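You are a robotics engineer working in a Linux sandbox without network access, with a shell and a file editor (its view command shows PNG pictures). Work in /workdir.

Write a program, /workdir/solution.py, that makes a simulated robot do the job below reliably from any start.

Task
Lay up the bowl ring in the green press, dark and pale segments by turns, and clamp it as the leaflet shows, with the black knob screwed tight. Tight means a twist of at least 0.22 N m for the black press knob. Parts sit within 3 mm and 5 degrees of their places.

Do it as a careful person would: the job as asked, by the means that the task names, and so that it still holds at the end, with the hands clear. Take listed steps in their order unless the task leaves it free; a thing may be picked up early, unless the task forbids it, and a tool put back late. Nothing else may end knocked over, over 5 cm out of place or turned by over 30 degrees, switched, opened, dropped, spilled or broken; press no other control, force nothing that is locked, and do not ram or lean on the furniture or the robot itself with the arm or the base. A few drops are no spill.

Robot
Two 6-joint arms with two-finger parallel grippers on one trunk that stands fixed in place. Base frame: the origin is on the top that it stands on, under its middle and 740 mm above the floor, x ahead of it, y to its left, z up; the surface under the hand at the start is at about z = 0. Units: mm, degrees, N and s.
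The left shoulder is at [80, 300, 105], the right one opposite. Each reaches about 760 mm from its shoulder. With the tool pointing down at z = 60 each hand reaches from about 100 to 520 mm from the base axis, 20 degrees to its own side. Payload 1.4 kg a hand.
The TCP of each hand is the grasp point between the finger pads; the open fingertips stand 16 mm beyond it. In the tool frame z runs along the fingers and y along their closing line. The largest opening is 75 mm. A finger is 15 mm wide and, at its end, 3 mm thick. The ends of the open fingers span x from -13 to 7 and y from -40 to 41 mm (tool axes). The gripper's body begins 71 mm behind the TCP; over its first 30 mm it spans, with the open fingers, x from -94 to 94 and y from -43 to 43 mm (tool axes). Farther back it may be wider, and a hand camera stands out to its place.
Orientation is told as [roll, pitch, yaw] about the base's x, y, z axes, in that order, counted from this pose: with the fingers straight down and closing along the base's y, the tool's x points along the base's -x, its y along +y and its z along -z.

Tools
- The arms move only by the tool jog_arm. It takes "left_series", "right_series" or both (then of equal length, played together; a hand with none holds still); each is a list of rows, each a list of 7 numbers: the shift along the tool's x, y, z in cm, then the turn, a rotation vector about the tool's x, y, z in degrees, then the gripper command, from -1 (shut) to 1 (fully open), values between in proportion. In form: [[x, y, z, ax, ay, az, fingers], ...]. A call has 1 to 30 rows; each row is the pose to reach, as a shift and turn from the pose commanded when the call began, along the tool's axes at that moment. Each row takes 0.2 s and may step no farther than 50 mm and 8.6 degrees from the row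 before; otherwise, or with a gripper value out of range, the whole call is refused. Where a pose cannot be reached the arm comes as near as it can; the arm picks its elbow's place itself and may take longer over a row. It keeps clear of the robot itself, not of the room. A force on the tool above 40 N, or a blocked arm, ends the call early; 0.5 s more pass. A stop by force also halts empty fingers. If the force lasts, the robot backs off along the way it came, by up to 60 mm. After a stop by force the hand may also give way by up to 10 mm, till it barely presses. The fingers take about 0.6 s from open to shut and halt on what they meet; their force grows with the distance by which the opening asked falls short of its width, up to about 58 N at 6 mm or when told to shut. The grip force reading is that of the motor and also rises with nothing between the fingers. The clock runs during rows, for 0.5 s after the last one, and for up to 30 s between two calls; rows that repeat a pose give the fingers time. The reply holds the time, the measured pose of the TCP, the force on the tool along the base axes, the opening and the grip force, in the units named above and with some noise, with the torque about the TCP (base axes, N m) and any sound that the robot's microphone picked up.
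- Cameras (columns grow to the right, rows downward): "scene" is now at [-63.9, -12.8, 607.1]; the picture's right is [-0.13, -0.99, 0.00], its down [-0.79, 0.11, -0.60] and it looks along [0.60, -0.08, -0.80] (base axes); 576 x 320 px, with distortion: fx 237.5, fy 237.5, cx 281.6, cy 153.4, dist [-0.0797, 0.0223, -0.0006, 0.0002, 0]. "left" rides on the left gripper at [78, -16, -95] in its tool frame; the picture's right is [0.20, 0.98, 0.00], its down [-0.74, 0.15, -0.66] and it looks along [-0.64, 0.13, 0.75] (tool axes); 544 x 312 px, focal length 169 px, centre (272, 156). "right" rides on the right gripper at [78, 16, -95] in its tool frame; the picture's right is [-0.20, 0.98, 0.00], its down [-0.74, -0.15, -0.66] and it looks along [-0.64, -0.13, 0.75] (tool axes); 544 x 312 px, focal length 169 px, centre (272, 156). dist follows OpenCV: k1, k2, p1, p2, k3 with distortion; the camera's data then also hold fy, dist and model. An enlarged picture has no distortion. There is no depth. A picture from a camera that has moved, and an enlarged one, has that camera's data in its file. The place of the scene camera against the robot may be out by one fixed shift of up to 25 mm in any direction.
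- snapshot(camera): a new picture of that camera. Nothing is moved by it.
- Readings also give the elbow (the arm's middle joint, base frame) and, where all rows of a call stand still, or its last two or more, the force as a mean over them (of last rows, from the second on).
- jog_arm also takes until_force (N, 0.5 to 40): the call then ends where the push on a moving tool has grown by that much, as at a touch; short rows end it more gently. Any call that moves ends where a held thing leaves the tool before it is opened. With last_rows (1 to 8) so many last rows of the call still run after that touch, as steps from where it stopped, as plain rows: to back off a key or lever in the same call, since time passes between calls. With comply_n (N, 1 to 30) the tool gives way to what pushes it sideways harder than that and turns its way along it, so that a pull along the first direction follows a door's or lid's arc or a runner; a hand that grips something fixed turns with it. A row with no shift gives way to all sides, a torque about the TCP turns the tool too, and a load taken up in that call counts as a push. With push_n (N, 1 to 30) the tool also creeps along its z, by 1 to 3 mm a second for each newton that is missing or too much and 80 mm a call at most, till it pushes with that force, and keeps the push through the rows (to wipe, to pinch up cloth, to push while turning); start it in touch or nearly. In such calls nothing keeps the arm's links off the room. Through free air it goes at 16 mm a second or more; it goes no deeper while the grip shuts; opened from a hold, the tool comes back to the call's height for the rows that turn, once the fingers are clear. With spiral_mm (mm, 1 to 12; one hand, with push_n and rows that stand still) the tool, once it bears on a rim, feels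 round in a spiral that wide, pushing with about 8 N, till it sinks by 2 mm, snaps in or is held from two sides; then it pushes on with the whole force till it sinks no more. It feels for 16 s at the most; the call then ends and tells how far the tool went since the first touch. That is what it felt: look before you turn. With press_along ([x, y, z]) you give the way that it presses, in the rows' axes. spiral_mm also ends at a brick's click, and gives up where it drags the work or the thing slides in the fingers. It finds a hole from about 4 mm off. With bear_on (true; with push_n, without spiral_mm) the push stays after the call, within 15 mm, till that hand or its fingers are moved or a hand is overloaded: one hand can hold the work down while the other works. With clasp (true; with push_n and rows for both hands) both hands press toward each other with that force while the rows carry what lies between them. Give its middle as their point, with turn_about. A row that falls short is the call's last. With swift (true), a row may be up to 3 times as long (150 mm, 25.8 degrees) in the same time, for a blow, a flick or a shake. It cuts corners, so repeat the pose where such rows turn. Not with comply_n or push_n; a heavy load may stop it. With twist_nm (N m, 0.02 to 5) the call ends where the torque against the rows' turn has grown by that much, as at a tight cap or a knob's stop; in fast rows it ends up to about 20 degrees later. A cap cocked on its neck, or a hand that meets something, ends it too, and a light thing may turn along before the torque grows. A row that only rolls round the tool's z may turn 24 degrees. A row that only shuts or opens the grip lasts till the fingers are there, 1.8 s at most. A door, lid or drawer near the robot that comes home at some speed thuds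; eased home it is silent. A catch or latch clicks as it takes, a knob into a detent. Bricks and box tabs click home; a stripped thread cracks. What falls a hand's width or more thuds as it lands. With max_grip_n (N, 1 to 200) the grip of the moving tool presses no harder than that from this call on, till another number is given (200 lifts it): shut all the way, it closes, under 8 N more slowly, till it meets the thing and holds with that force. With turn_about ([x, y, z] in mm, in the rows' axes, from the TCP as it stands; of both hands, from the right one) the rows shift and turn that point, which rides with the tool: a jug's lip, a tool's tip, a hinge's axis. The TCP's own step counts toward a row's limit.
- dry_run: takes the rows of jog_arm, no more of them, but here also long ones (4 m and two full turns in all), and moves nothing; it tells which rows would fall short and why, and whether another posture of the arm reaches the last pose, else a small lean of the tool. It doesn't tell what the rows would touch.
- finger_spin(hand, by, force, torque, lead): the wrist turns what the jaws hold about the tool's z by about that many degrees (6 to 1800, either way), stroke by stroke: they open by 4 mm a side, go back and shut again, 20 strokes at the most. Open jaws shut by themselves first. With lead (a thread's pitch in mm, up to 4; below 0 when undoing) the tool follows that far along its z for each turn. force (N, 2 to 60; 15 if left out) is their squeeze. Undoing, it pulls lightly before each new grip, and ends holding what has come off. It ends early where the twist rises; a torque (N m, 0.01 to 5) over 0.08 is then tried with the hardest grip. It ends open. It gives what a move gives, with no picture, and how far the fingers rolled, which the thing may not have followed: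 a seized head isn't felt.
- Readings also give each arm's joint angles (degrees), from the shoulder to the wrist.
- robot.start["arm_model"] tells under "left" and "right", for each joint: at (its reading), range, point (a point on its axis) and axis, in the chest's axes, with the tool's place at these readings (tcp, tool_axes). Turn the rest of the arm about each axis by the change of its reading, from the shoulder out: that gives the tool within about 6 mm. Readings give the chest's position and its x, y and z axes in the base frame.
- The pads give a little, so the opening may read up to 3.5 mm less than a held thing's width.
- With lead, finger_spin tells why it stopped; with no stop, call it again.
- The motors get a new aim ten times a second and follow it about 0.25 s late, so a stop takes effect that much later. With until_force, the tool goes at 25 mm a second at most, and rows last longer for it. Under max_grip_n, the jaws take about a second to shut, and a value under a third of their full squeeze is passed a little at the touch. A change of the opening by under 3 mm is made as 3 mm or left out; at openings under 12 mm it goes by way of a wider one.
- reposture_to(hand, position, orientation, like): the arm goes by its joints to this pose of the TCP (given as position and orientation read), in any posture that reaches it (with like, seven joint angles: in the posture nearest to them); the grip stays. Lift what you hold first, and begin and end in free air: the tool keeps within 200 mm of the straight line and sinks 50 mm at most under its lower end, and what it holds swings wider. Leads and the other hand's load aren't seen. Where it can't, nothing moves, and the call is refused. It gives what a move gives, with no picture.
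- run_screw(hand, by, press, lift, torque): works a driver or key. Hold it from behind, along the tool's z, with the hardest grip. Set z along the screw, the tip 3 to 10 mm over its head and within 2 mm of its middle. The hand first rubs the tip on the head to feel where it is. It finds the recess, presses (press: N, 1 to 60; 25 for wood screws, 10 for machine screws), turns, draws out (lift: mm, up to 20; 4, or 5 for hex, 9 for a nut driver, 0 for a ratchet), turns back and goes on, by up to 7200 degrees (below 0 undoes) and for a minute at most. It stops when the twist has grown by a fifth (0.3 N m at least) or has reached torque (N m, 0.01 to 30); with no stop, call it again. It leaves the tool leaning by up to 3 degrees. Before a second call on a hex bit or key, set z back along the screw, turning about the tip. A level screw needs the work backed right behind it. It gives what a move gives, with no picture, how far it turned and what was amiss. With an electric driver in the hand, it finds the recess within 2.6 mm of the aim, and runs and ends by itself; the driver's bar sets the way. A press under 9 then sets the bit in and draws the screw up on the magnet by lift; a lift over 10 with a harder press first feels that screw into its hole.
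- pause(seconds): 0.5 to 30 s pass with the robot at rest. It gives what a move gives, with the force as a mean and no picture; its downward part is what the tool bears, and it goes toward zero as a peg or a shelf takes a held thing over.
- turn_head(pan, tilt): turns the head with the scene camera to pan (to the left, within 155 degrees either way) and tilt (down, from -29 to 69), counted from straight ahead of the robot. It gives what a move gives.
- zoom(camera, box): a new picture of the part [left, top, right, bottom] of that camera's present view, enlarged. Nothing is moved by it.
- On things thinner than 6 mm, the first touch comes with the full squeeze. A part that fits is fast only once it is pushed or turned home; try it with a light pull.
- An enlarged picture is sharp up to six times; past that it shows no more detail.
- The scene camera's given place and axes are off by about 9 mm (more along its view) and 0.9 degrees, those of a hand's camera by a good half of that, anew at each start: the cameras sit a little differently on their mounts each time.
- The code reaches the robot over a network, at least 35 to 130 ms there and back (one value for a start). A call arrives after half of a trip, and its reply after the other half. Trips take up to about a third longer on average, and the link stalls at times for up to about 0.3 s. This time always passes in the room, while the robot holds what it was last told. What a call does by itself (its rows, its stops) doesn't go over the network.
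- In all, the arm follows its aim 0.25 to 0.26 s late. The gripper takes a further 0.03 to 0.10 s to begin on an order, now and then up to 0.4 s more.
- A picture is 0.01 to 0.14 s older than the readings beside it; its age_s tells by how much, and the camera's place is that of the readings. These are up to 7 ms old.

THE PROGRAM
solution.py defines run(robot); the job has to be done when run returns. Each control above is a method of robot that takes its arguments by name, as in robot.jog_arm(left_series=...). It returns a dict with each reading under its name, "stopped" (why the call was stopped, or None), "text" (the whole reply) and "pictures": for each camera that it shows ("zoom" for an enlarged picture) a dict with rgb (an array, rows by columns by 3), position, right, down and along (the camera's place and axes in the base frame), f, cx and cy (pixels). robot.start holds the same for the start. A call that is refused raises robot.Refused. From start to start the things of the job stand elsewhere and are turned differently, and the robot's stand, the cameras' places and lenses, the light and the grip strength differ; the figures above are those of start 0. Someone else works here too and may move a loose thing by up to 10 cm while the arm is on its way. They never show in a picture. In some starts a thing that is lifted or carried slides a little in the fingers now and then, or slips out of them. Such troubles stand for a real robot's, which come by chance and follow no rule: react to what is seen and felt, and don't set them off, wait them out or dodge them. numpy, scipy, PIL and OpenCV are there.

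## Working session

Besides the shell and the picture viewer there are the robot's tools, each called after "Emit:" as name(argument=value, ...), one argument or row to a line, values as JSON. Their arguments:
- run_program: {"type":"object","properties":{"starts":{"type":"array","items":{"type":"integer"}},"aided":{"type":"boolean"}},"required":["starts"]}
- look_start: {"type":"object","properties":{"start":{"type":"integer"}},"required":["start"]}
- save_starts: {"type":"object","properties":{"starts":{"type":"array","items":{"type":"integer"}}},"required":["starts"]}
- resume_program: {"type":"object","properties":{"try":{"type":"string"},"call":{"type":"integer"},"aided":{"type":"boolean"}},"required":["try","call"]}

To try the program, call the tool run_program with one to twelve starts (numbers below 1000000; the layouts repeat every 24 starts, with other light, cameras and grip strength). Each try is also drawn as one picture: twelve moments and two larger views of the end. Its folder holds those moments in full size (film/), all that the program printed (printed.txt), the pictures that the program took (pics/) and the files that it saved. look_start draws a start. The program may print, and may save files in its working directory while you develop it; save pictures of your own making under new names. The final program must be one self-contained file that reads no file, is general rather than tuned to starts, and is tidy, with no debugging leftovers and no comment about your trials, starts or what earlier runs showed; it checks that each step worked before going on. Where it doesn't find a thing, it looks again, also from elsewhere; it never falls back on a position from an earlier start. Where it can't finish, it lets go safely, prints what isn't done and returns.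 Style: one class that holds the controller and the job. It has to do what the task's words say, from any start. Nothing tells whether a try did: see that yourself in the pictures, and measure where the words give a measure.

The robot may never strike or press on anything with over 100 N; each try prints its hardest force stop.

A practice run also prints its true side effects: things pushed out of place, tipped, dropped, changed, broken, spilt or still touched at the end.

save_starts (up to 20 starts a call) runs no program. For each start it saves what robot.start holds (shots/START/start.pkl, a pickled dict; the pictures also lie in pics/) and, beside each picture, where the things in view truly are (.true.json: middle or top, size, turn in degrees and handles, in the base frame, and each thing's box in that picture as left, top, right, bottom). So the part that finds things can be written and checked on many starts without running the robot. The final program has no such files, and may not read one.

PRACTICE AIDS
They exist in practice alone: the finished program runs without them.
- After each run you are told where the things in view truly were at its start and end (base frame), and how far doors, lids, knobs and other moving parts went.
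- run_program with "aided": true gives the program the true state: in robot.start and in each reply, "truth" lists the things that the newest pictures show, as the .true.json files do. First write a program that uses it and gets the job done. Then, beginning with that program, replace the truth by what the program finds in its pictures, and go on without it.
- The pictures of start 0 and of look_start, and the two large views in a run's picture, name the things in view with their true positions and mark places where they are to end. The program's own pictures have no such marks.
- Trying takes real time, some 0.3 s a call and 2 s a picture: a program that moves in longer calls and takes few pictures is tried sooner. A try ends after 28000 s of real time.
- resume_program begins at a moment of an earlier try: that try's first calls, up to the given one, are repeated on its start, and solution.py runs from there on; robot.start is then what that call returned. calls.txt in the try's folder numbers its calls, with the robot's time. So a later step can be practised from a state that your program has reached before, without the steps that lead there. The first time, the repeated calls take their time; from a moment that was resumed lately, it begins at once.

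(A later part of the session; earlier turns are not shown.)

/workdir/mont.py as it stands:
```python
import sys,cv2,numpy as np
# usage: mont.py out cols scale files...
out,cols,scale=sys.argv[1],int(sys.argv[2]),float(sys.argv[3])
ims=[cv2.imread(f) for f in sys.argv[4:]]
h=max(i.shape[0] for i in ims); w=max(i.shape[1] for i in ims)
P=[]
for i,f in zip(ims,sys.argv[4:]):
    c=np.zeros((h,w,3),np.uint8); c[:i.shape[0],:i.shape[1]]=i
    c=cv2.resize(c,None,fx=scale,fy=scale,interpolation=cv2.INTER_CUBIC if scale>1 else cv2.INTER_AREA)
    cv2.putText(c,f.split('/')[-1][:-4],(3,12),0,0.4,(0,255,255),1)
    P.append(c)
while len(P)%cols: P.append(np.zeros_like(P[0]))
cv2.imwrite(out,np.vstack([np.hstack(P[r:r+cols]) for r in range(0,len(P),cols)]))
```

View /workdir/tmp/m.png

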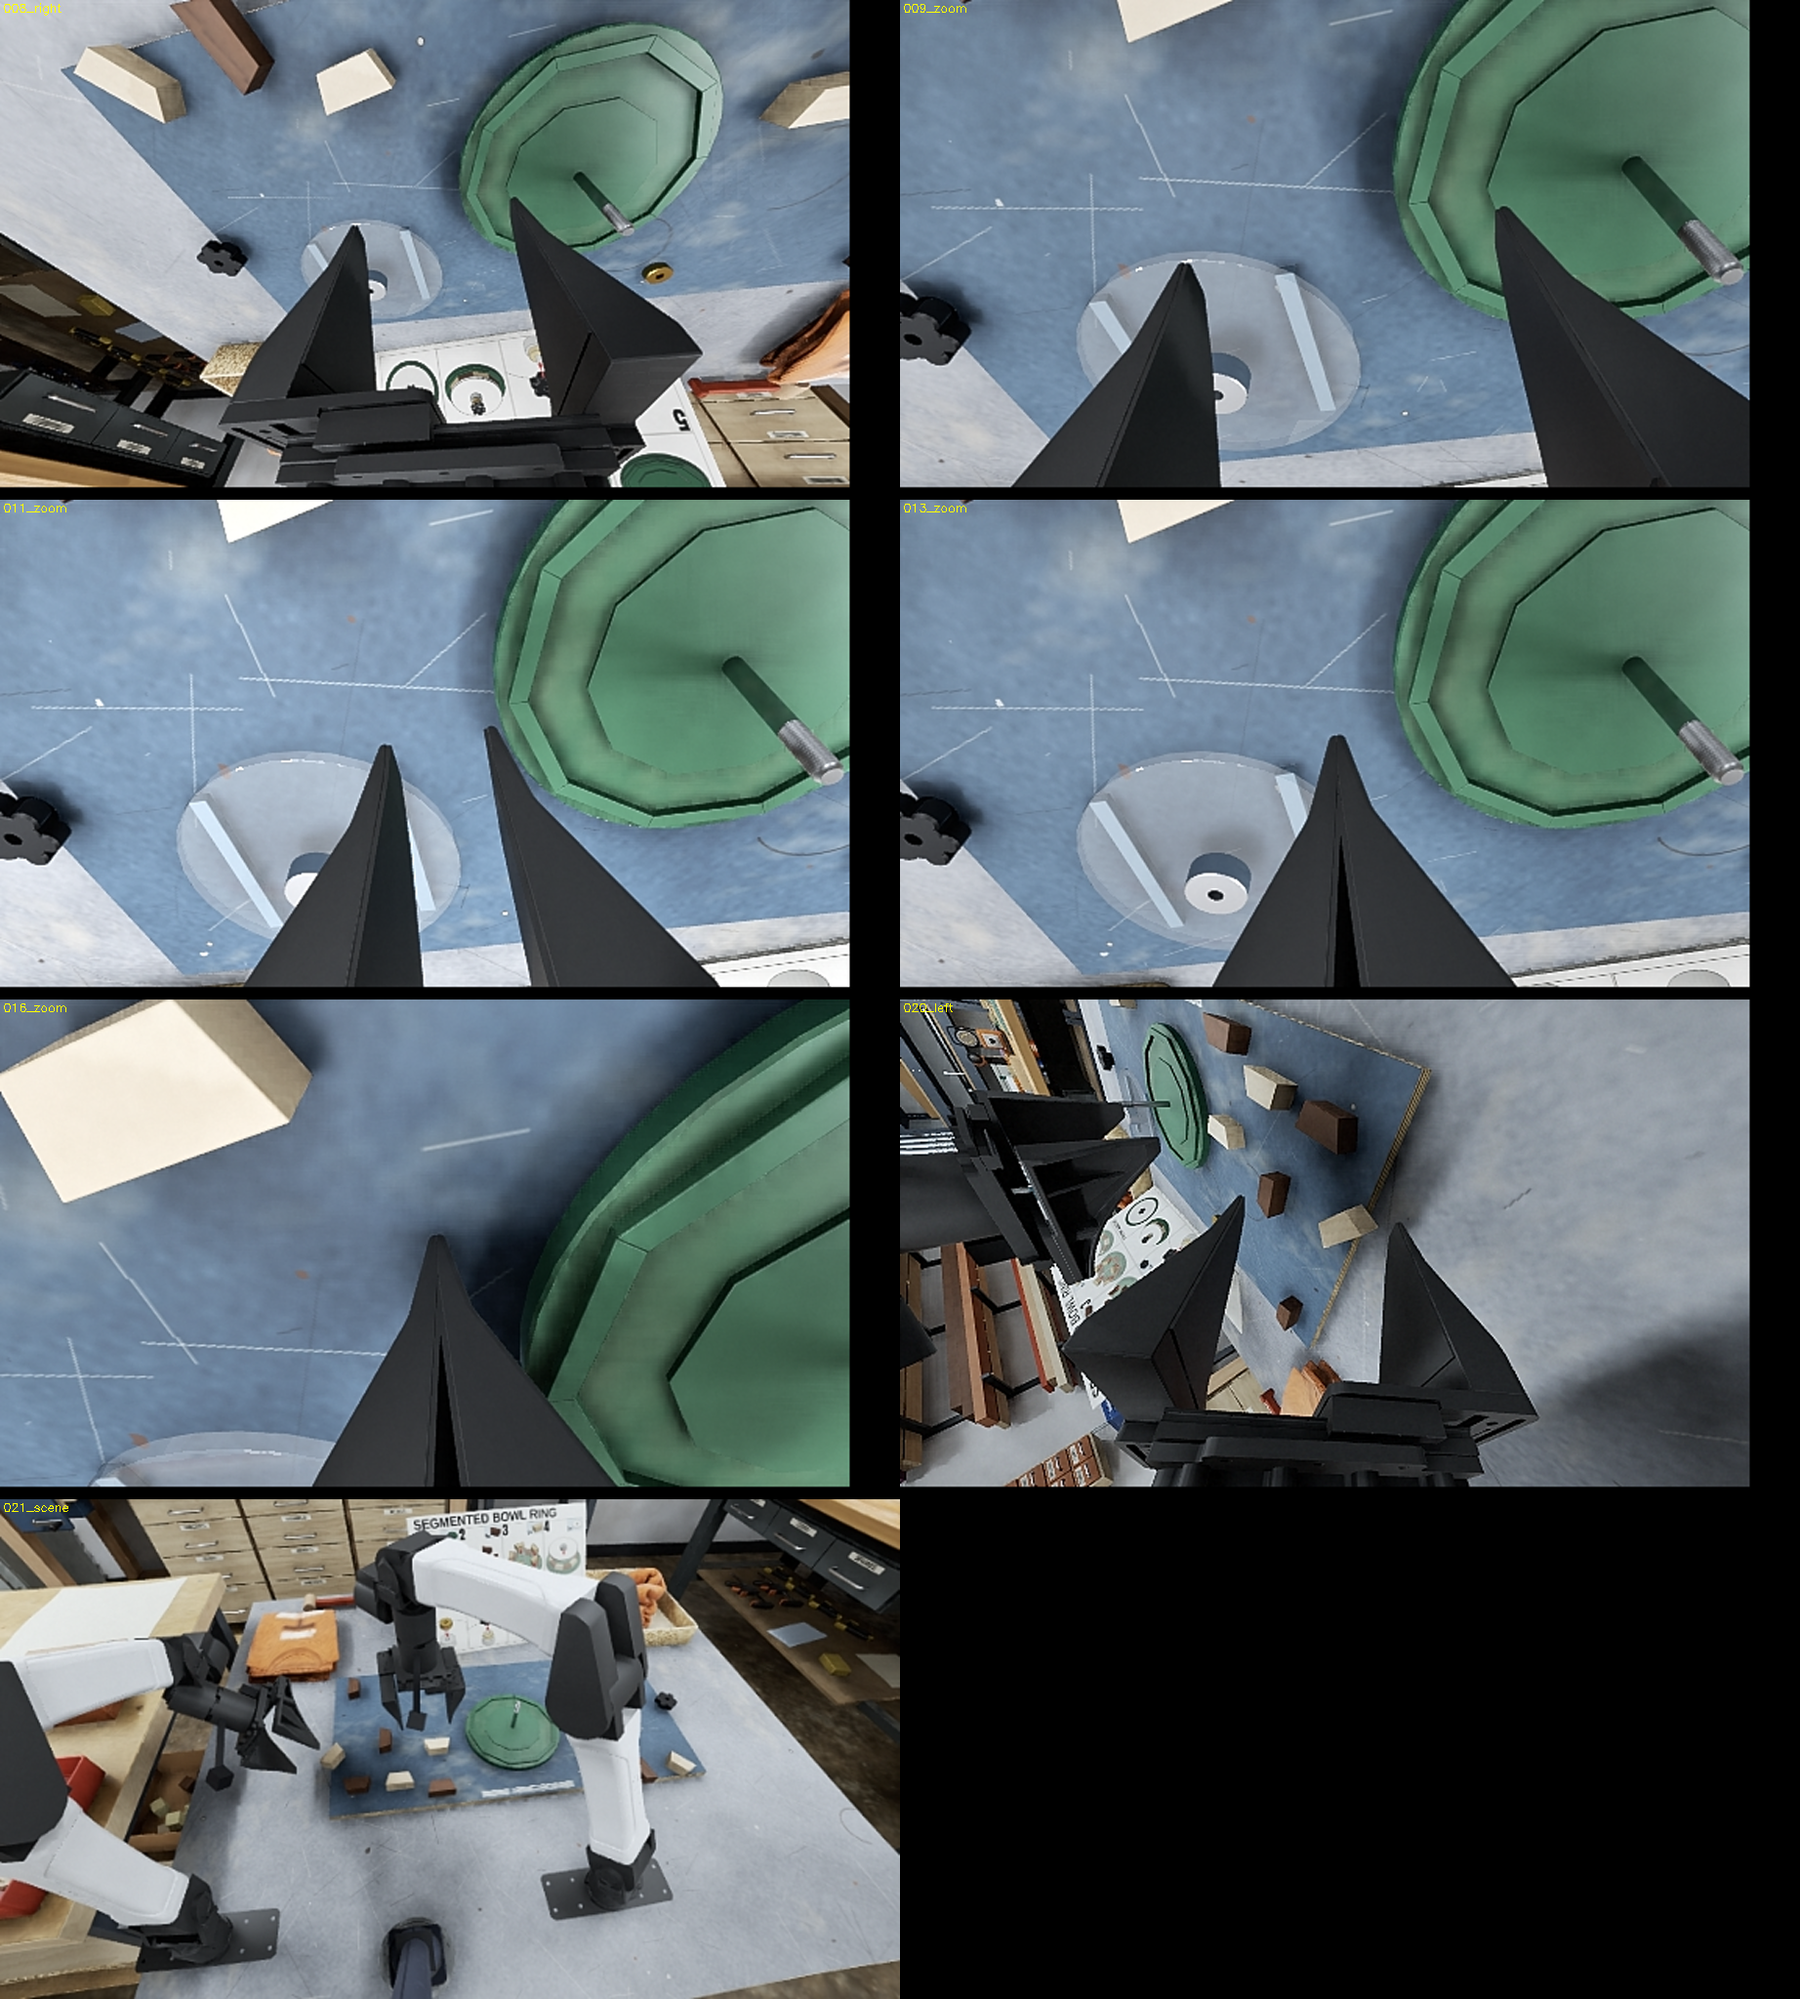

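```bash
mkdir -p /workdir/dev && cd /workdir
cat > dev/rec.py <<'E'
"""Recorder around the robot for development."""
import pickle, time
class Rec:
    def __init__(s, robot):
        s._r=robot; s.start=robot.start; s.Refused=robot.Refused; s.log=[('start',{},robot.start,None)]; s.tag=None
    def __getattr__(s,name):
        def f(**k):
            r=getattr(s._r,name)(**k); s.log.append((name,k,r,s.tag)); return r
        return f
    def save(s,fn='log.pkl'): pickle.dump(s.log,open(fn,'wb'))
E
python3 - <<'E'
import pickle,numpy as np
np.set_printoptions(precision=2,suppress=True,linewidth=150)
from scipy.spatial.transform import Rotation as Ro
for s in [0,1,2,3,7]:
  d=pickle.load(open(f'/workdir/shots/{s}/start.pkl','rb'))
  for h in ['left','right']:
    m=d['arm_model'][h]; P=np.array(m['point']);A=np.array(m['axis']); A=A/np.maximum(np.linalg.norm(A,axis=1,keepdims=True),1e-9)
    n=A[1]; 
    # wrist centre
    t=np.linalg.lstsq(np.c_[A[5],-A[6]],P[6]-P[5],rcond=None)[0]; W=P[5]+t[0]*A[5]; W2=P[6]+t[1]*A[6]
    R=np.array(m['tool_axes']).T
    u=P[3]-P[1]; v=P[4]-P[3]; w=W-P[4]
    rad=np.cross(n,[0,0,1])
    ang=lambda x:np.degrees(np.arctan2(x@rad,x[2]))
    q=m['at']
    print(s,h,'L',np.linalg.norm(u).round(2),np.linalg.norm(v).round(2),np.linalg.norm(w).round(2),'gap',np.linalg.norm(W-W2).round(2),'W in tool',R.T@(W-m['tcp']),'off',((W-P[0])@n).round(2),
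      'a',np.array([ang(u)-q[1],ang(v)-q[1]-q[3],ang(w)-q[1]-q[3]-q[4], np.degrees(np.arctan2(rad[1],rad[0]))]),q[0],'j5.w',(A[5]@w).round(2), 'z',R.T@A[6]*100, 'j5',np.degrees(np.arccos(R[:,2]@n)).round(2),q[5], 'j6',np.degrees(np.arctan2(*(R.T@A[5])[[1,0]])).round(2),q[6])
E
```

```text
0 left L 263.99 252.26 73.99 gap 0.03 W in tool [ -44.01    0.01 -166.32] off -0.01 a [   0.    -13.77 -359.96   -0.64] 0.64 j5.w -0.05 z [  -0.01    0.01 -100.  ] j5 90.93 89.07 j6 -179.18 0.82
0 right L 264.05 252.25 73.98 gap 0.03 W in tool [ -44.06   -0.01 -166.31] off -0.01 a [  -0.01  -13.75 -360.03    0.57] 0.57 j5.w -0.04 z [  0.  -0. 100.] j5 89.08 89.08 j6 -1.0 1.0
1 left L 264.04 252.19 73.9 gap 0.04 W in tool [ -43.98   -0.04 -166.37] off -0.02 a [   0.    -13.75 -360.03   -0.61] 0.61 j5.w 0.04 z [  -0.    0. -100.] j5 90.9 89.1 j6 -178.93 1.07
1 right L 264.01 252.21 73.97 gap 0.07 W in tool [ -43.97   -0.01 -166.3 ] off -0.02 a [   0.01  -13.77 -359.98    0.56] 0.56 j5.w 0.03 z [  0.    -0.01 100.  ] j5 89.31 89.31 j6 -1.08 1.08
2 left L 263.98 252.34 74.0 gap 0.04 W in tool [ -44.03   -0.06 -166.28] off -0.03 a [ -0.01 -13.77   0.07  60.96] -60.96 j5.w -0.08 z [   0.   -0. -100.] j5 89.56 90.44 j6 120.09 -59.91
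2 right L 264.01 252.27 74.0 gap 0.04 W in tool [ -43.98    0.05 -166.29] off 0.03 a [  -0.01  -13.77 -359.97    0.63] 0.63 j5.w 0.03 z [ -0.  -0. 100.] j5 89.21 89.21 j6 -0.94 0.94
3 left L 264.0 252.25 74.07 gap 0.05 W in tool [ -44.07    0.02 -166.29] off 0.03 a [  -0.01  -13.78 -360.04   -0.57] 0.57 j5.w 0.05 z [  -0.      0.01 -100.  ] j5 90.73 89.27 j6 -178.94 1.06
3 right L 264.06 252.29 73.96 gap 0.0 W in tool [ -44.02    0.01 -166.29] off 0.0 a [  -0.01  -13.74 -359.93  -54.03] -54.03 j5.w 0.08 z [ -0.  -0. 100.] j5 90.56 90.56 j6 53.13 -53.13
7 left L 264.08 252.16 73.98 gap 0.05 W in tool [ -43.99    0.08 -166.32] off 0.02 a [   0.    -13.75 -360.05   -0.65] 0.65 j5.w 0.07 z [  -0.      0.01 -100.  ] j5 90.83 89.18 j6 -179.21 0.79
7 right L 264.07 252.22 74.03 gap 0.0 W in tool [ -43.91    0.03 -166.35] off -0.01 a [   0.    -13.76 -359.95  -53.62] -53.62 j5.w 0.07 z [ -0.01   0.01 100.  ] j5 90.52 90.52 j6 52.64 -52.64
```

```bash
cd /workdir && cat > dev/kin.py <<'E'
import numpy as np
from scipy.spatial.transform import Rotation as Ro
DOWN=np.diag([-1.,1,-1]); UP=np.array([0,0,1.])
BASE={'left':np.array([60.,300,105.1]),'right':np.array([60.,-300,105.1])}
L1,L2,L3,BEND=264.0,252.25,74.0,13.76
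WRIST=np.array([-44.,0,-166.3])
LIM=np.array([[-148,148],[-88,118],[2,175],[-88,88],[2,178],[-118,118.]])
def rot(v): return Ro.from_rotvec(np.radians(v)).as_matrix()
def rvec(R): return np.degrees(Ro.from_matrix(R).as_rotvec())
def pose(R,p):
    T=np.eye(4); T[:3,:3]=R; T[:3,3]=p; return T
def inv(T): return pose(T[:3,:3].T,-T[:3,:3].T@T[:3,3])
def from_rpy(p,o): return pose(Ro.from_euler('xyz',o,degrees=True).as_matrix()@DOWN,p)
def to_rpy(T): return Ro.from_matrix(T[:3,:3]@DOWN).as_euler('xyz',degrees=True)
def fk(h,q):
    a,b,c,d,e,f=np.radians(q)
    rad=np.array([np.cos(a),np.sin(a),0]); n=np.array([-np.sin(a),np.cos(a),0])
    D=lambda t:np.sin(t)*rad+np.cos(t)*UP
    w=D(b+c+d); W=BASE[h]+20*rad+L1*D(b)+L2*D(b+c-np.radians(BEND))+L3*w
    z=np.cos(e)*n+np.sin(e)*w; x0=np.cross(n,w); x=np.cos(f)*x0+np.sin(f)*np.cross(z,x0)
    R=np.c_[x,np.cross(z,x),z]
    return pose(R,W-R@WRIST)
def ik(h,T):
    R=T[:3,:3]; W=T[:3,3]+R@WRIST-BASE[h]; a=np.arctan2(W[1],W[0])
    rad=np.array([np.cos(a),np.sin(a),0]); n=np.array([-np.sin(a),np.cos(a),0]); z=R[:,2]
    e=np.arccos(np.clip(z@n,-1,1)); p=np.arctan2(z@rad,z[2])%(2*np.pi); w=np.sin(p)*rad+np.cos(p)*UP
    x0=np.cross(n,w); f=np.arctan2(R[:,0]@np.cross(z,x0),R[:,0]@x0)
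    J=W-L3*w; r=J@rad-20; hh=J[2]; cc=(r*r+hh*hh-L1*L1-L2*L2)/(2*L1*L2)
    if abs(cc)>1: return np.full(6,np.nan)
    c=np.arccos(cc); b=np.arctan2(r,hh)-np.arctan2(L2*np.sin(c),L1+L2*cc); c+=np.radians(BEND)
    return np.degrees([a,b,c,p-b-c,e,f])
def qread(r,h):
    q=np.array(r[h+'_joint angles'])[[0,1,3,4,5,6]]
    return q if h=='right' else np.array([-q[0],q[1],q[2],q[3],180-q[4],-q[5]])
def Tread(r,h): return from_rpy(r[h+'_position'],r[h+'_orientation'])
class Arm:
    def __init__(s,robot,h): s.r=robot; s.h=h; s.cmd=None; s.g=1.0
    def rep(s,T):
        s.r.tag=T; s.last=s.r.reposture_to(hand=s.h,position=T[:3,3].tolist(),orientation=to_rpy(T).tolist()); s.cmd=T.copy(); return s.last
    def go(s,T,step=40,astep=8,g=None,hold=0,**k):
        if g is not None: s.g=g
        D=inv(s.cmd)@T; v=rvec(D[:3,:3]); n=int(max(1,np.ceil(np.linalg.norm(D[:3,3])/step),np.ceil(np.linalg.norm(v)/astep)))
        rows=[[*(D[:3,3]/10*i/n),*(v*i/n),s.g] for i in range(1,n+1)]; rows+=[rows[-1]]*hold
        s.r.tag=T; s.last=s.r.jog_arm(**{s.h+'_series':[[float(x) for x in r] for r in rows]},**k); s.cmd=T.copy(); return s.last
E
cat > solution.py <<'E'
import sys; sys.path.insert(0,'/workdir/dev')
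from kin import *; from rec import Rec
def run(robot):
    R=Rec(robot); rng=np.random.default_rng(1)
    try:
        far = R.start['head pan, tilt'][0]>0
        h='left' if far else 'right'; C=np.array([420,130,0.]) if far else np.array([370,-220,0.])
        A=Arm(R,h); b=np.degrees(np.arctan2(*(C-BASE[h])[[1,0]]))
        A.rep(from_rpy(R.start[h+'_position']+np.array([0,0,25.]),[0,-10,0]))
        n=0
        while n<24:
            yaw=rng.uniform(-100,100)+b; 
            back=rng.uniform(-70,10); side=rng.uniform(-60,60)
            p=C+rot([0,0,yaw])@[back,side,rng.uniform(130,170)]
            T=from_rpy(p,[rng.uniform(-8,8),rng.uniform(-15,8),yaw]); q=ik(h,T)
            if not np.all((q>LIM[:,0]+4)&(q<LIM[:,1]-4)) or q[2]<30: continue
            q0=ik(h,A.cmd)
            if abs(q[5]-q0[5])>110: continue
            A.rep(T) if n%2 else A.go(T)
            R.pause(seconds=0.5); R.pause(seconds=0.5)
            R.snapshot(camera=h); R.zoom(camera=h,box=[110,0,434,186]); R.pause(seconds=0.5)
            n+=1
        T0=from_rpy(C+rot([0,0,b])@[-70,0,130],[0,-5,b]); A.rep(T0); q0=ik(h,T0)
        for j in range(6):
            for d in [.3,.6,.9,1.2,1.5,1.8,2.1,1.8,1.5,1.2,.9,.6,.3,0,-.3,-.6]:
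                q=q0.copy(); q[j]+=d*(1 if j<3 else 1.5); A.go(fk(h,q))
            R.pause(seconds=1)
    finally: R.save()
E
```

```text
(no output)
```

Emit:
run_program(
  starts=[0,8],
)

```text
start 0: the program ran to its end; ended at 200 s after 248 calls; force stops 0; side effects: none; picture: runs/005_start0/film.png
truly, at the start (base frame, mm): walnut segment middle [280.0, 80.0, 25.0], turned -90.0 degrees; maple segment middle [280.0, 5.0, 25.0], turned 90.0 degrees; walnut segment middle [257.0, -66.0, 25.0], turned 91.0 degrees; maple segment middle [346.0, 123.0, 25.0], turned -38.0 degrees; walnut segment middle [372.0, 26.0, 25.0], turned -4.0 degrees; maple segment middle [346.0, -70.0, 25.0], turned -90.0 degrees; walnut segment middle [520.0, 87.0, 25.0], turned -1.0 degrees; maple segment middle [275.0, -370.0, 25.0], turned -82.0 degrees; maple segment middle [247.0, -512.0, 25.0], turned -140.0 degrees; clear press plate middle [460.0, -420.0, 33.0], turned -90.0 degrees; brass collar middle [515.0, -111.0, 19.0], turned 126.0 degrees; black press knob middle [400.0, -565.0, 25.0], turned -176.0 degrees; ring press middle [370.0, -220.0, 57.0], turned -90.0 degrees; bowl ring board middle [400.0, -220.0, 11.0], turned -90.0 degrees; truck chassis middle [410.0, 550.0, 149.0], turned 92.0 degrees; truck chassis middle [410.0, 550.0, 167.0], turned 91.0 degrees
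truly, at the end (base frame, mm): walnut segment middle [280.0, 80.0, 25.0], turned -90.0 degrees; maple segment middle [280.0, 5.0, 25.0], turned 90.0 degrees; walnut segment middle [257.0, -66.0, 25.0], turned 91.0 degrees; maple segment middle [346.0, 123.0, 25.0], turned -38.0 degrees; walnut segment middle [372.0, 26.0, 25.0], turned -4.0 degrees; maple segment middle [346.0, -70.0, 25.0], turned -90.0 degrees; walnut segment middle [520.0, 87.0, 25.0], turned -1.0 degrees; maple segment middle [275.0, -370.0, 25.0], turned -82.0 degrees; walnut segment middle [242.0, -435.0, 25.0], turned -166.0 degrees; maple segment middle [247.0, -512.0, 25.0], turned -140.0 degrees; clear press plate middle [460.0, -420.0, 33.0], turned -90.0 degrees; brass collar middle [515.0, -111.0, 19.0], turned 126.0 degrees; black press knob middle [400.0, -565.0, 25.0], turned -176.0 degrees; ring press middle [370.0, -220.0, 57.0], turned -90.0 degrees; bowl ring board middle [400.0, -220.0, 11.0], turned -90.0 degrees; truck chassis middle [410.0, 550.0, 149.0], turned 92.0 degrees

start 8: the program ran to its end; ended at 196 s after 248 calls; force stops 0; side effects: none; picture: runs/005_start8/film.png
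truly, at the start (base frame, mm): walnut segment middle [255.0, 448.0, 11.0], turned -72.0 degrees; maple segment middle [326.0, 344.0, 25.0], turned 0.0 degrees; walnut segment middle [251.0, 308.0, 11.0], turned -19.0 degrees; maple segment middle [396.0, 430.0, 25.0], turned 82.0 degrees; walnut segment middle [439.0, 351.0, 25.0], turned -29.0 degrees; maple segment middle [383.0, 323.0, 25.0], turned -94.0 degrees; walnut segment middle [470.0, 468.0, 25.0], turned -16.0 degrees; maple segment middle [248.0, -83.0, 11.0], turned 109.0 degrees; walnut segment middle [325.0, -95.0, 25.0], turned 82.0 degrees; maple segment middle [325.0, -170.0, 25.0], turned -96.0 degrees; clear press plate middle [510.0, -70.0, 33.0], turned -90.0 degrees; brass collar middle [560.0, 333.0, 19.0], turned 174.0 degrees; black press knob middle [439.0, -231.0, 18.0], turned -116.0 degrees; ring press middle [420.0, 130.0, 57.0], turned -90.0 degrees; bowl ring board middle [450.0, 130.0, 11.0], turned -90.0 degrees; orange t-shirt middle [800.0, -298.0, 43.0], its own corners (two of the hem, then the upper outer ends) [[694.0, -276.0, 8.0], [915.0, -247.0, 17.0], [860.0, -302.0, 7.0], [767.0, -302.0, 7.0]], the middle of its top edge [896.0, -326.0, 8.0], 17% lying open
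truly, at the end (base frame, mm): maple segment middle [326.0, 344.0, 25.0], turned 0.0 degrees; walnut segment middle [251.0, 308.0, 11.0], turned -19.0 degrees; maple segment middle [396.0, 430.0, 25.0], turned 82.0 degrees; walnut segment middle [439.0, 351.0, 25.0], turned -29.0 degrees; maple segment middle [383.0, 323.0, 25.0], turned -94.0 degrees; walnut segment middle [470.0, 468.0, 25.0], turned -16.0 degrees; maple segment middle [248.0, -83.0, 11.0], turned 109.0 degrees; walnut segment middle [325.0, -95.0, 25.0], turned 82.0 degrees; maple segment middle [325.0, -170.0, 25.0], turned -96.0 degrees; clear press plate middle [510.0, -70.0, 33.0], turned -90.0 degrees; brass collar middle [560.0, 333.0, 19.0], turned 174.0 degrees; black press knob middle [439.0, -231.0, 18.0], turned -116.0 degrees; ring press middle [420.0, 130.0, 57.0], turned -90.0 degrees; bowl ring board middle [450.0, 130.0, 11.0], turned -90.0 degrees; orange t-shirt middle [800.0, -298.0, 43.0], its own corners (two of the hem, then the upper outer ends) [[694.0, -276.0, 8.0], [915.0, -247.0, 17.0], [860.0, -302.0, 7.0], [767.0, -302.0, 7.0]], the middle of its top edge [896.0, -326.0, 8.0], 17% lying open; plywood crate middle [800.0, -290.0, 28.0], turned 180.0 degrees
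```

```bash
cd /workdir; ls -d runs/*
```

```text
runs/003_start2
runs/004_start0
runs/005_start0
runs/005_start8
```

```bash
cd /workdir; stat -c '%y %n' runs/005_start0/solution.py runs/005_start0/log.pkl runs/005_start8/solution.py runs/005_start8/log.pkl; cat > dev/an1.py <<'E'
import sys,pickle; sys.path.insert(0,'/workdir/dev')
from kin import *
np.set_printoptions(precision=2,suppress=True,linewidth=200,sign=' ',floatmode='fixed')
for run,h in [('005_start0','right'),('005_start8','left')]:
    L=pickle.load(open(f'/workdir/runs/{run}/log.pkl','rb'))
    prev=None;n=0
    rows=[(nm,r,T) for nm,k,r,T in L if nm in('jog_arm','pause','reposture_to')]
    print(run, 'fk-vs-read', np.abs([ik(h,Tread(r,h))-qread(r,h) for nm,r,T in rows]).max(0))
    for i,(nm,r,T) in enumerate(rows[:1+4*(9 if h=='right' else 5)]):
        q=ik(h,Tread(r,h)); qc=ik(h,T)
        if nm!='pause': print(nm[:3],'move',qc-prev if prev is not None else '', 'q',qc); prev=qc
        if i%4!=3: print('    err',q-qc,'xyz',Tread(r,h)[:3,3]-T[:3,3],'F',r[h+'_ft_force'])
    if h=='right':
      st=rows[1+4*24:]; q0=ik(h,st[0][2])
      for j in range(6):
        blk=st[1+17*j:1+17*j+17]
        print('j',j,'cmd',np.array([ik(h,T)[j]-q0[j] for _,r,T in blk])); print('    got',np.array([ik(h,Tread(r,h))[j]-q0[j] for _,r,T in blk]))
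E
python3 dev/an1.py
```

```text
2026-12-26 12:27:22.189923906 +0000 runs/005_start0/solution.py
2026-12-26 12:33:21.376082681 +0000 runs/005_start0/log.pkl
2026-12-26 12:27:21.754010635 +0000 runs/005_start8/solution.py
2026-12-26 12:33:16.412082472 +0000 runs/005_start8/log.pkl
005_start0 fk-vs-read [ 0.09  0.11  0.15  0.13  0.11  0.12]
rep move  q [  1.09  15.32  81.52  73.16  90.19   1.07]
    err [-0.27  0.34 -0.93  1.78 -0.93 -0.07] xyz [-3.90  1.00  2.30] F [2.9, -0.3, 3.2]
jog move [ 8.17  3.32 -9.17 10.24  2.10 -8.62] q [ 9.25 18.64 72.35 83.39 92.29 -7.55]
    err [-0.31 -1.00  0.95 -1.39 -1.24  1.44] xyz [ 1.06  3.12  0.95] F [-5.4, -0.5, -3.7]
    err [-0.31 -0.83  0.89 -0.58 -0.82  0.63] xyz [-1.64  0.82  0.55] F [-4.6, -1.1, -2.8]
    err [-0.30 -0.79  0.79 -0.52 -0.82  0.65] xyz [-1.54  0.92  0.75] F [-5.1, -0.8, -2.9]
rep move [  4.65  -6.29  16.84  -2.28  -6.33 -58.74] q [ 13.90  12.35  89.20  81.11  85.96 -66.30]
    err [-0.28  1.54 -1.35  1.35  1.08  4.68] xyz [-2.08 -3.63 -0.70] F [4.6, 0.0, 1.8]
    err [-0.28  1.47 -1.17  1.02  0.69  0.74] xyz [ 1.22 -3.03 -1.70] F [4.1, 1.2, 1.9]
    err [-0.26  1.41 -1.11  1.01  0.69  0.66] xyz [ 1.02 -3.03 -1.70] F [4.9, 1.1, 1.4]
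jog move [-2.33  0.95 -5.36 -0.11 12.01 97.61] q [ 11.57  13.30  83.84  81.00  97.97  31.31]
    err [ 0.41  0.49  1.47 -1.11 -1.05 -2.70] xyz [-2.26  3.03 -8.44] F [-1.5, 0.3, -2.8]
    err [ 0.34  0.45  1.50 -1.06 -0.92 -0.95] xyz [-2.06  3.53 -8.44] F [-1.7, 0.6, -1.8]
    err [ 0.32  0.49  1.38 -0.98 -0.92 -0.97] xyz [-1.86  3.43 -8.14] F [-1.5, 0.5, -2.2]
rep move [ -2.49  -5.86  12.10  -6.38 -12.70  55.54] q [  9.07   7.44  95.94  74.62  85.27  86.86]
    err [ 0.54  1.13 -0.80  1.27  1.65 -4.51] xyz [-4.99 -2.92 -3.89] F [3.9, 0.8, 0.8]
    err [ 0.45  1.12 -0.86  1.00  0.87 -0.68] xyz [-0.99 -0.22 -2.79] F [1.9, 1.2, 2.0]
    err [ 0.43  1.09 -0.81  0.97  0.87 -0.69] xyz [-1.09 -0.32 -2.89] F [3.0, 1.4, 0.6]
jog move [ 12.53   1.92  -6.80   9.19   5.02 -98.30] q [ 21.61   9.36  89.14  83.81  90.29 -11.44]
    err [-0.35  1.25 -0.87 -0.83 -1.11  2.40] xyz [ 5.58  5.85 -3.18] F [4.7, 1.2, 2.2]
    err [-0.33  1.03 -0.57 -0.83 -0.84  0.73] xyz [ 5.28  3.65 -3.28] F [3.6, 0.5, 2.0]
    err [-0.31  1.10 -0.63 -0.74 -0.82  0.74] xyz [ 5.18  3.65 -3.28] F [3.0, 0.5, 0.7]
rep move [-0.22  1.97 -6.32 -5.09  1.36 79.77] q [ 21.39  11.34  82.83  78.72  91.65  68.33]
    err [-0.14 -0.73  1.04  1.00 -0.94 -4.66] xyz [-11.23  -3.85  -0.65] F [-3.8, -0.7, -2.1]
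    err [-0.06 -0.84  1.16  0.69 -0.69 -0.61] xyz [-8.23 -1.65 -0.45] F [-3.6, -1.3, -2.2]
    err [-0.06 -0.79  1.07  0.72 -0.69 -0.60] xyz [-8.03 -1.55 -0.35] F [-3.3, -2.4, -2.8]
jog move [  0.48 -10.00  12.08  -4.40   1.81 -16.43] q [ 21.87   1.33  94.90  74.31  93.46  51.90]
    err [-0.43  0.63 -1.11  1.68 -0.90  2.04] xyz [-1.54  0.90  2.30] F [3.6, 0.3, 2.5]
    err [-0.35  0.61 -0.87  1.04 -0.71  0.96] xyz [-0.24  0.70  1.30] F [3.6, 1.2, 2.2]
    err [-0.34  0.57 -0.81  1.02 -0.71  0.97] xyz [-0.44  0.70  1.20] F [2.8, 0.5, 2.2]
rep move [-10.84   2.92   3.54  -3.50  -4.14 -93.40] q [ 11.03   4.26  98.44  70.81  89.31 -41.49]
    err [ 0.43 -0.76 -0.82  0.92  1.10  4.95] xyz [-3.47  1.28  7.37] F [-0.1, 0.2, 1.8]
    err [ 0.37 -0.72 -0.81  0.79  0.64  0.72] xyz [-0.67  0.28  7.17] F [-0.6, 0.9, 2.4]
    err [ 0.35 -0.74 -0.74  0.74  0.64  0.71] xyz [-0.77  0.18  6.97] F [0.1, 1.4, 1.6]
jog move [  4.22  -2.09  -1.44   7.55  -9.53 -31.04] q [ 15.25   2.16  97.00  78.36  79.78 -72.53]
    err [-0.56  0.93  0.60 -0.83  1.08  2.15] xyz [ 1.41 -5.23 -6.57] F [1.7, -1.0, -1.1]
    err [-0.56  0.93  0.58 -0.58  0.72  0.72] xyz [ 1.31 -4.53 -6.57] F [1.5, 0.7, -1.9]
    err [-0.54  0.94  0.53 -0.52  0.72  0.64] xyz [ 1.31 -4.43 -6.37] F [0.3, 0.3, -1.5]
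j 0 cmd [ 0.30  0.60  0.90  1.20  1.50  1.80  2.10  1.80  1.50  1.20  0.90  0.60  0.30  0.00 -0.30 -0.60 -0.60]
    got [ 0.55  0.59  0.69  0.69  1.08  1.15  1.56  1.59  1.54  1.31  1.28  0.83  0.78  0.21 -0.02 -0.03 -0.05]
j 1 cmd [ 0.30  0.60  0.90  1.20  1.50  1.80  2.10  1.80  1.50  1.20  0.90  0.60  0.30  0.00 -0.30 -0.60 -0.60]
    got [ 0.76  0.77  0.76  0.77  0.77  1.04  1.14  1.23  1.23  1.24  1.22  1.13  1.11  1.11  1.09  0.69  0.69]
j 2 cmd [ 0.30  0.60  0.90  1.20  1.50  1.80  2.10  1.80  1.50  1.20  0.90  0.60  0.30  0.00 -0.30 -0.60 -0.60]
    got [-0.31 -0.26 -0.00  0.55  1.05  1.03  1.61  1.58  1.63  1.62  1.58  1.55  1.59  1.45  1.06  0.80  0.79]
j 3 cmd [ 0.45  0.90  1.35  1.80  2.25  2.70  3.15  2.70  2.25  1.80  1.35  0.90  0.45  0.00 -0.45 -0.90 -0.90]
    got [ 0.35  0.35  0.37  0.99  1.31  1.77  2.40  2.51  2.42  2.36  2.36  1.95  1.49  1.28  0.42  0.33  0.26]
j 4 cmd [ 0.45  0.90  1.35  1.80  2.25  2.70  3.15  2.70  2.25  1.80  1.35  0.90  0.45  0.00 -0.45 -0.90 -0.90]
    got [ 0.51  0.62  0.62  0.71  1.32  1.51  2.12  2.11  2.01  2.01  1.91  1.51  1.41  1.01  0.61  0.11  0.12]
j 5 cmd [ 0.45  0.90  1.35  1.80  2.25  2.70  3.15  2.70  2.25  1.80  1.35  0.90  0.45 -0.00 -0.45 -0.90 -0.90]
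    got [ 0.25  0.25  0.58  0.90  1.53  1.73  2.25  2.28  2.23  2.21  2.03  1.94  1.36  1.06  0.45  0.10  0.10]
005_start8 fk-vs-read [ 0.09  0.15  0.24  0.17  0.10  0.09]
rep move  q [-1.16 14.84 84.62 70.54 89.80 -1.14]
    err [ 0.26  0.58 -1.27  1.77  0.85  0.15] xyz [-2.30 -0.80  2.40] F [3.0, 0.8, 2.6]
jog move [-16.26   7.82  -9.14   6.58   7.97 -84.00] q [-17.42  22.66  75.48  77.12  97.77 -85.14]
    err [ 0.32 -1.26  0.92  0.29 -1.03  2.96] xyz [-5.26  7.14  2.32] F [-2.1, 1.4, -0.3]
    err [ 0.28 -1.37  1.02  0.25 -0.96  0.51] xyz [-3.96  6.04  2.82] F [-2.5, 1.0, -0.3]
    err [ 0.26 -1.30  0.93  0.28 -0.95  0.59] xyz [-3.86  5.84  2.82] F [-2.3, 1.5, -0.9]
rep move [-11.55  -8.90  10.10  -1.00 -14.32  15.59] q [-28.97  13.76  85.58  76.11  83.45 -69.56]
    err [ 0.03  1.51 -1.59  0.41  2.97 -2.34] xyz [  1.57 -11.38   0.02] F [2.9, -2.8, 3.2]
    err [-0.09  1.27 -0.84  0.39  0.87 -0.63] xyz [ 0.77 -4.18 -2.98] F [4.1, -3.3, 2.7]
    err [-0.07  1.22 -0.76  0.35  0.87 -0.61] xyz [ 0.67 -3.98 -3.08] F [3.6, -2.5, 1.7]
jog move [ 0.97  8.13 -8.94 -1.14  5.94 28.77] q [-28.01  21.90  76.63  74.97  89.39 -40.79]
    err [-0.47 -1.23  1.23  0.64 -1.20 -2.37] xyz [-6.51  2.55  1.67] F [-4.3, 1.8, -2.9]
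    err [-0.45 -1.12  0.98  0.76 -0.75 -0.77] xyz [-6.91  2.45  2.27] F [-5.2, 2.2, -2.5]
    err [-0.43 -1.05  0.86  0.80 -0.75 -0.75] xyz [-6.61  2.45  2.37] F [-5.0, 1.7, -2.1]
rep move [  3.34  -2.03  -0.88   6.97  -9.62 -31.91] q [-24.67  19.86  75.75  81.94  79.78 -72.70]
    err [-0.22  0.81  1.13 -1.27  1.57  4.03] xyz [-3.30 -4.04 -9.27] F [-1.9, 0.1, -2.4]
    err [-0.22  0.84  0.89 -0.64  0.88  0.69] xyz [-2.20 -3.24 -8.57] F [-0.6, 0.9, -2.8]
    err [-0.24  0.76  0.92 -0.72  0.82  0.69] xyz [-2.00 -3.24 -8.27] F [-0.1, -0.2, -1.5]
jog move [ -0.10  12.59 -14.18  -0.18  12.15 -26.18] q [-24.77  32.45  61.58  81.75  91.93 -98.88]
    err [-0.12 -0.52  0.37  0.89 -1.43  2.15] xyz [-4.97  5.64  0.37] F [-5.6, 3.1, -2.3]
    err [-0.21 -0.47  0.03  1.00 -1.06  0.43] xyz [-3.87  3.34  1.97] F [-5.6, 2.4, -3.0]
    err [-0.18 -0.54  0.14  0.84 -0.97  0.45] xyz [-3.67  3.24  2.07] F [-6.4, 2.2, -2.7]
```

```bash
cd /workdir; ls runs/005_start0/pics | grep zoom.png | tr '\n' ' '; R=runs/005_start0/pics; python3 mont.py tmp/m.png 3 1.1 $(ls $R/*zoom.png | head -9)
```

```text
006_zoom.png 013_zoom.png 020_zoom.png 027_zoom.png 034_zoom.png 041_zoom.png 048_zoom.png 054_zoom.png 061_zoom.png 068_zoom.png 075_zoom.png 082_zoom.png 089_zoom.png 096_zoom.png 103_zoom.png 110_zoom.png 117_zoom.png 124_zoom.png 131_zoom.png 137_zoom.png 144_zoom.png 151_zoom.png 158_zoom.png 164_zoom.png 
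```

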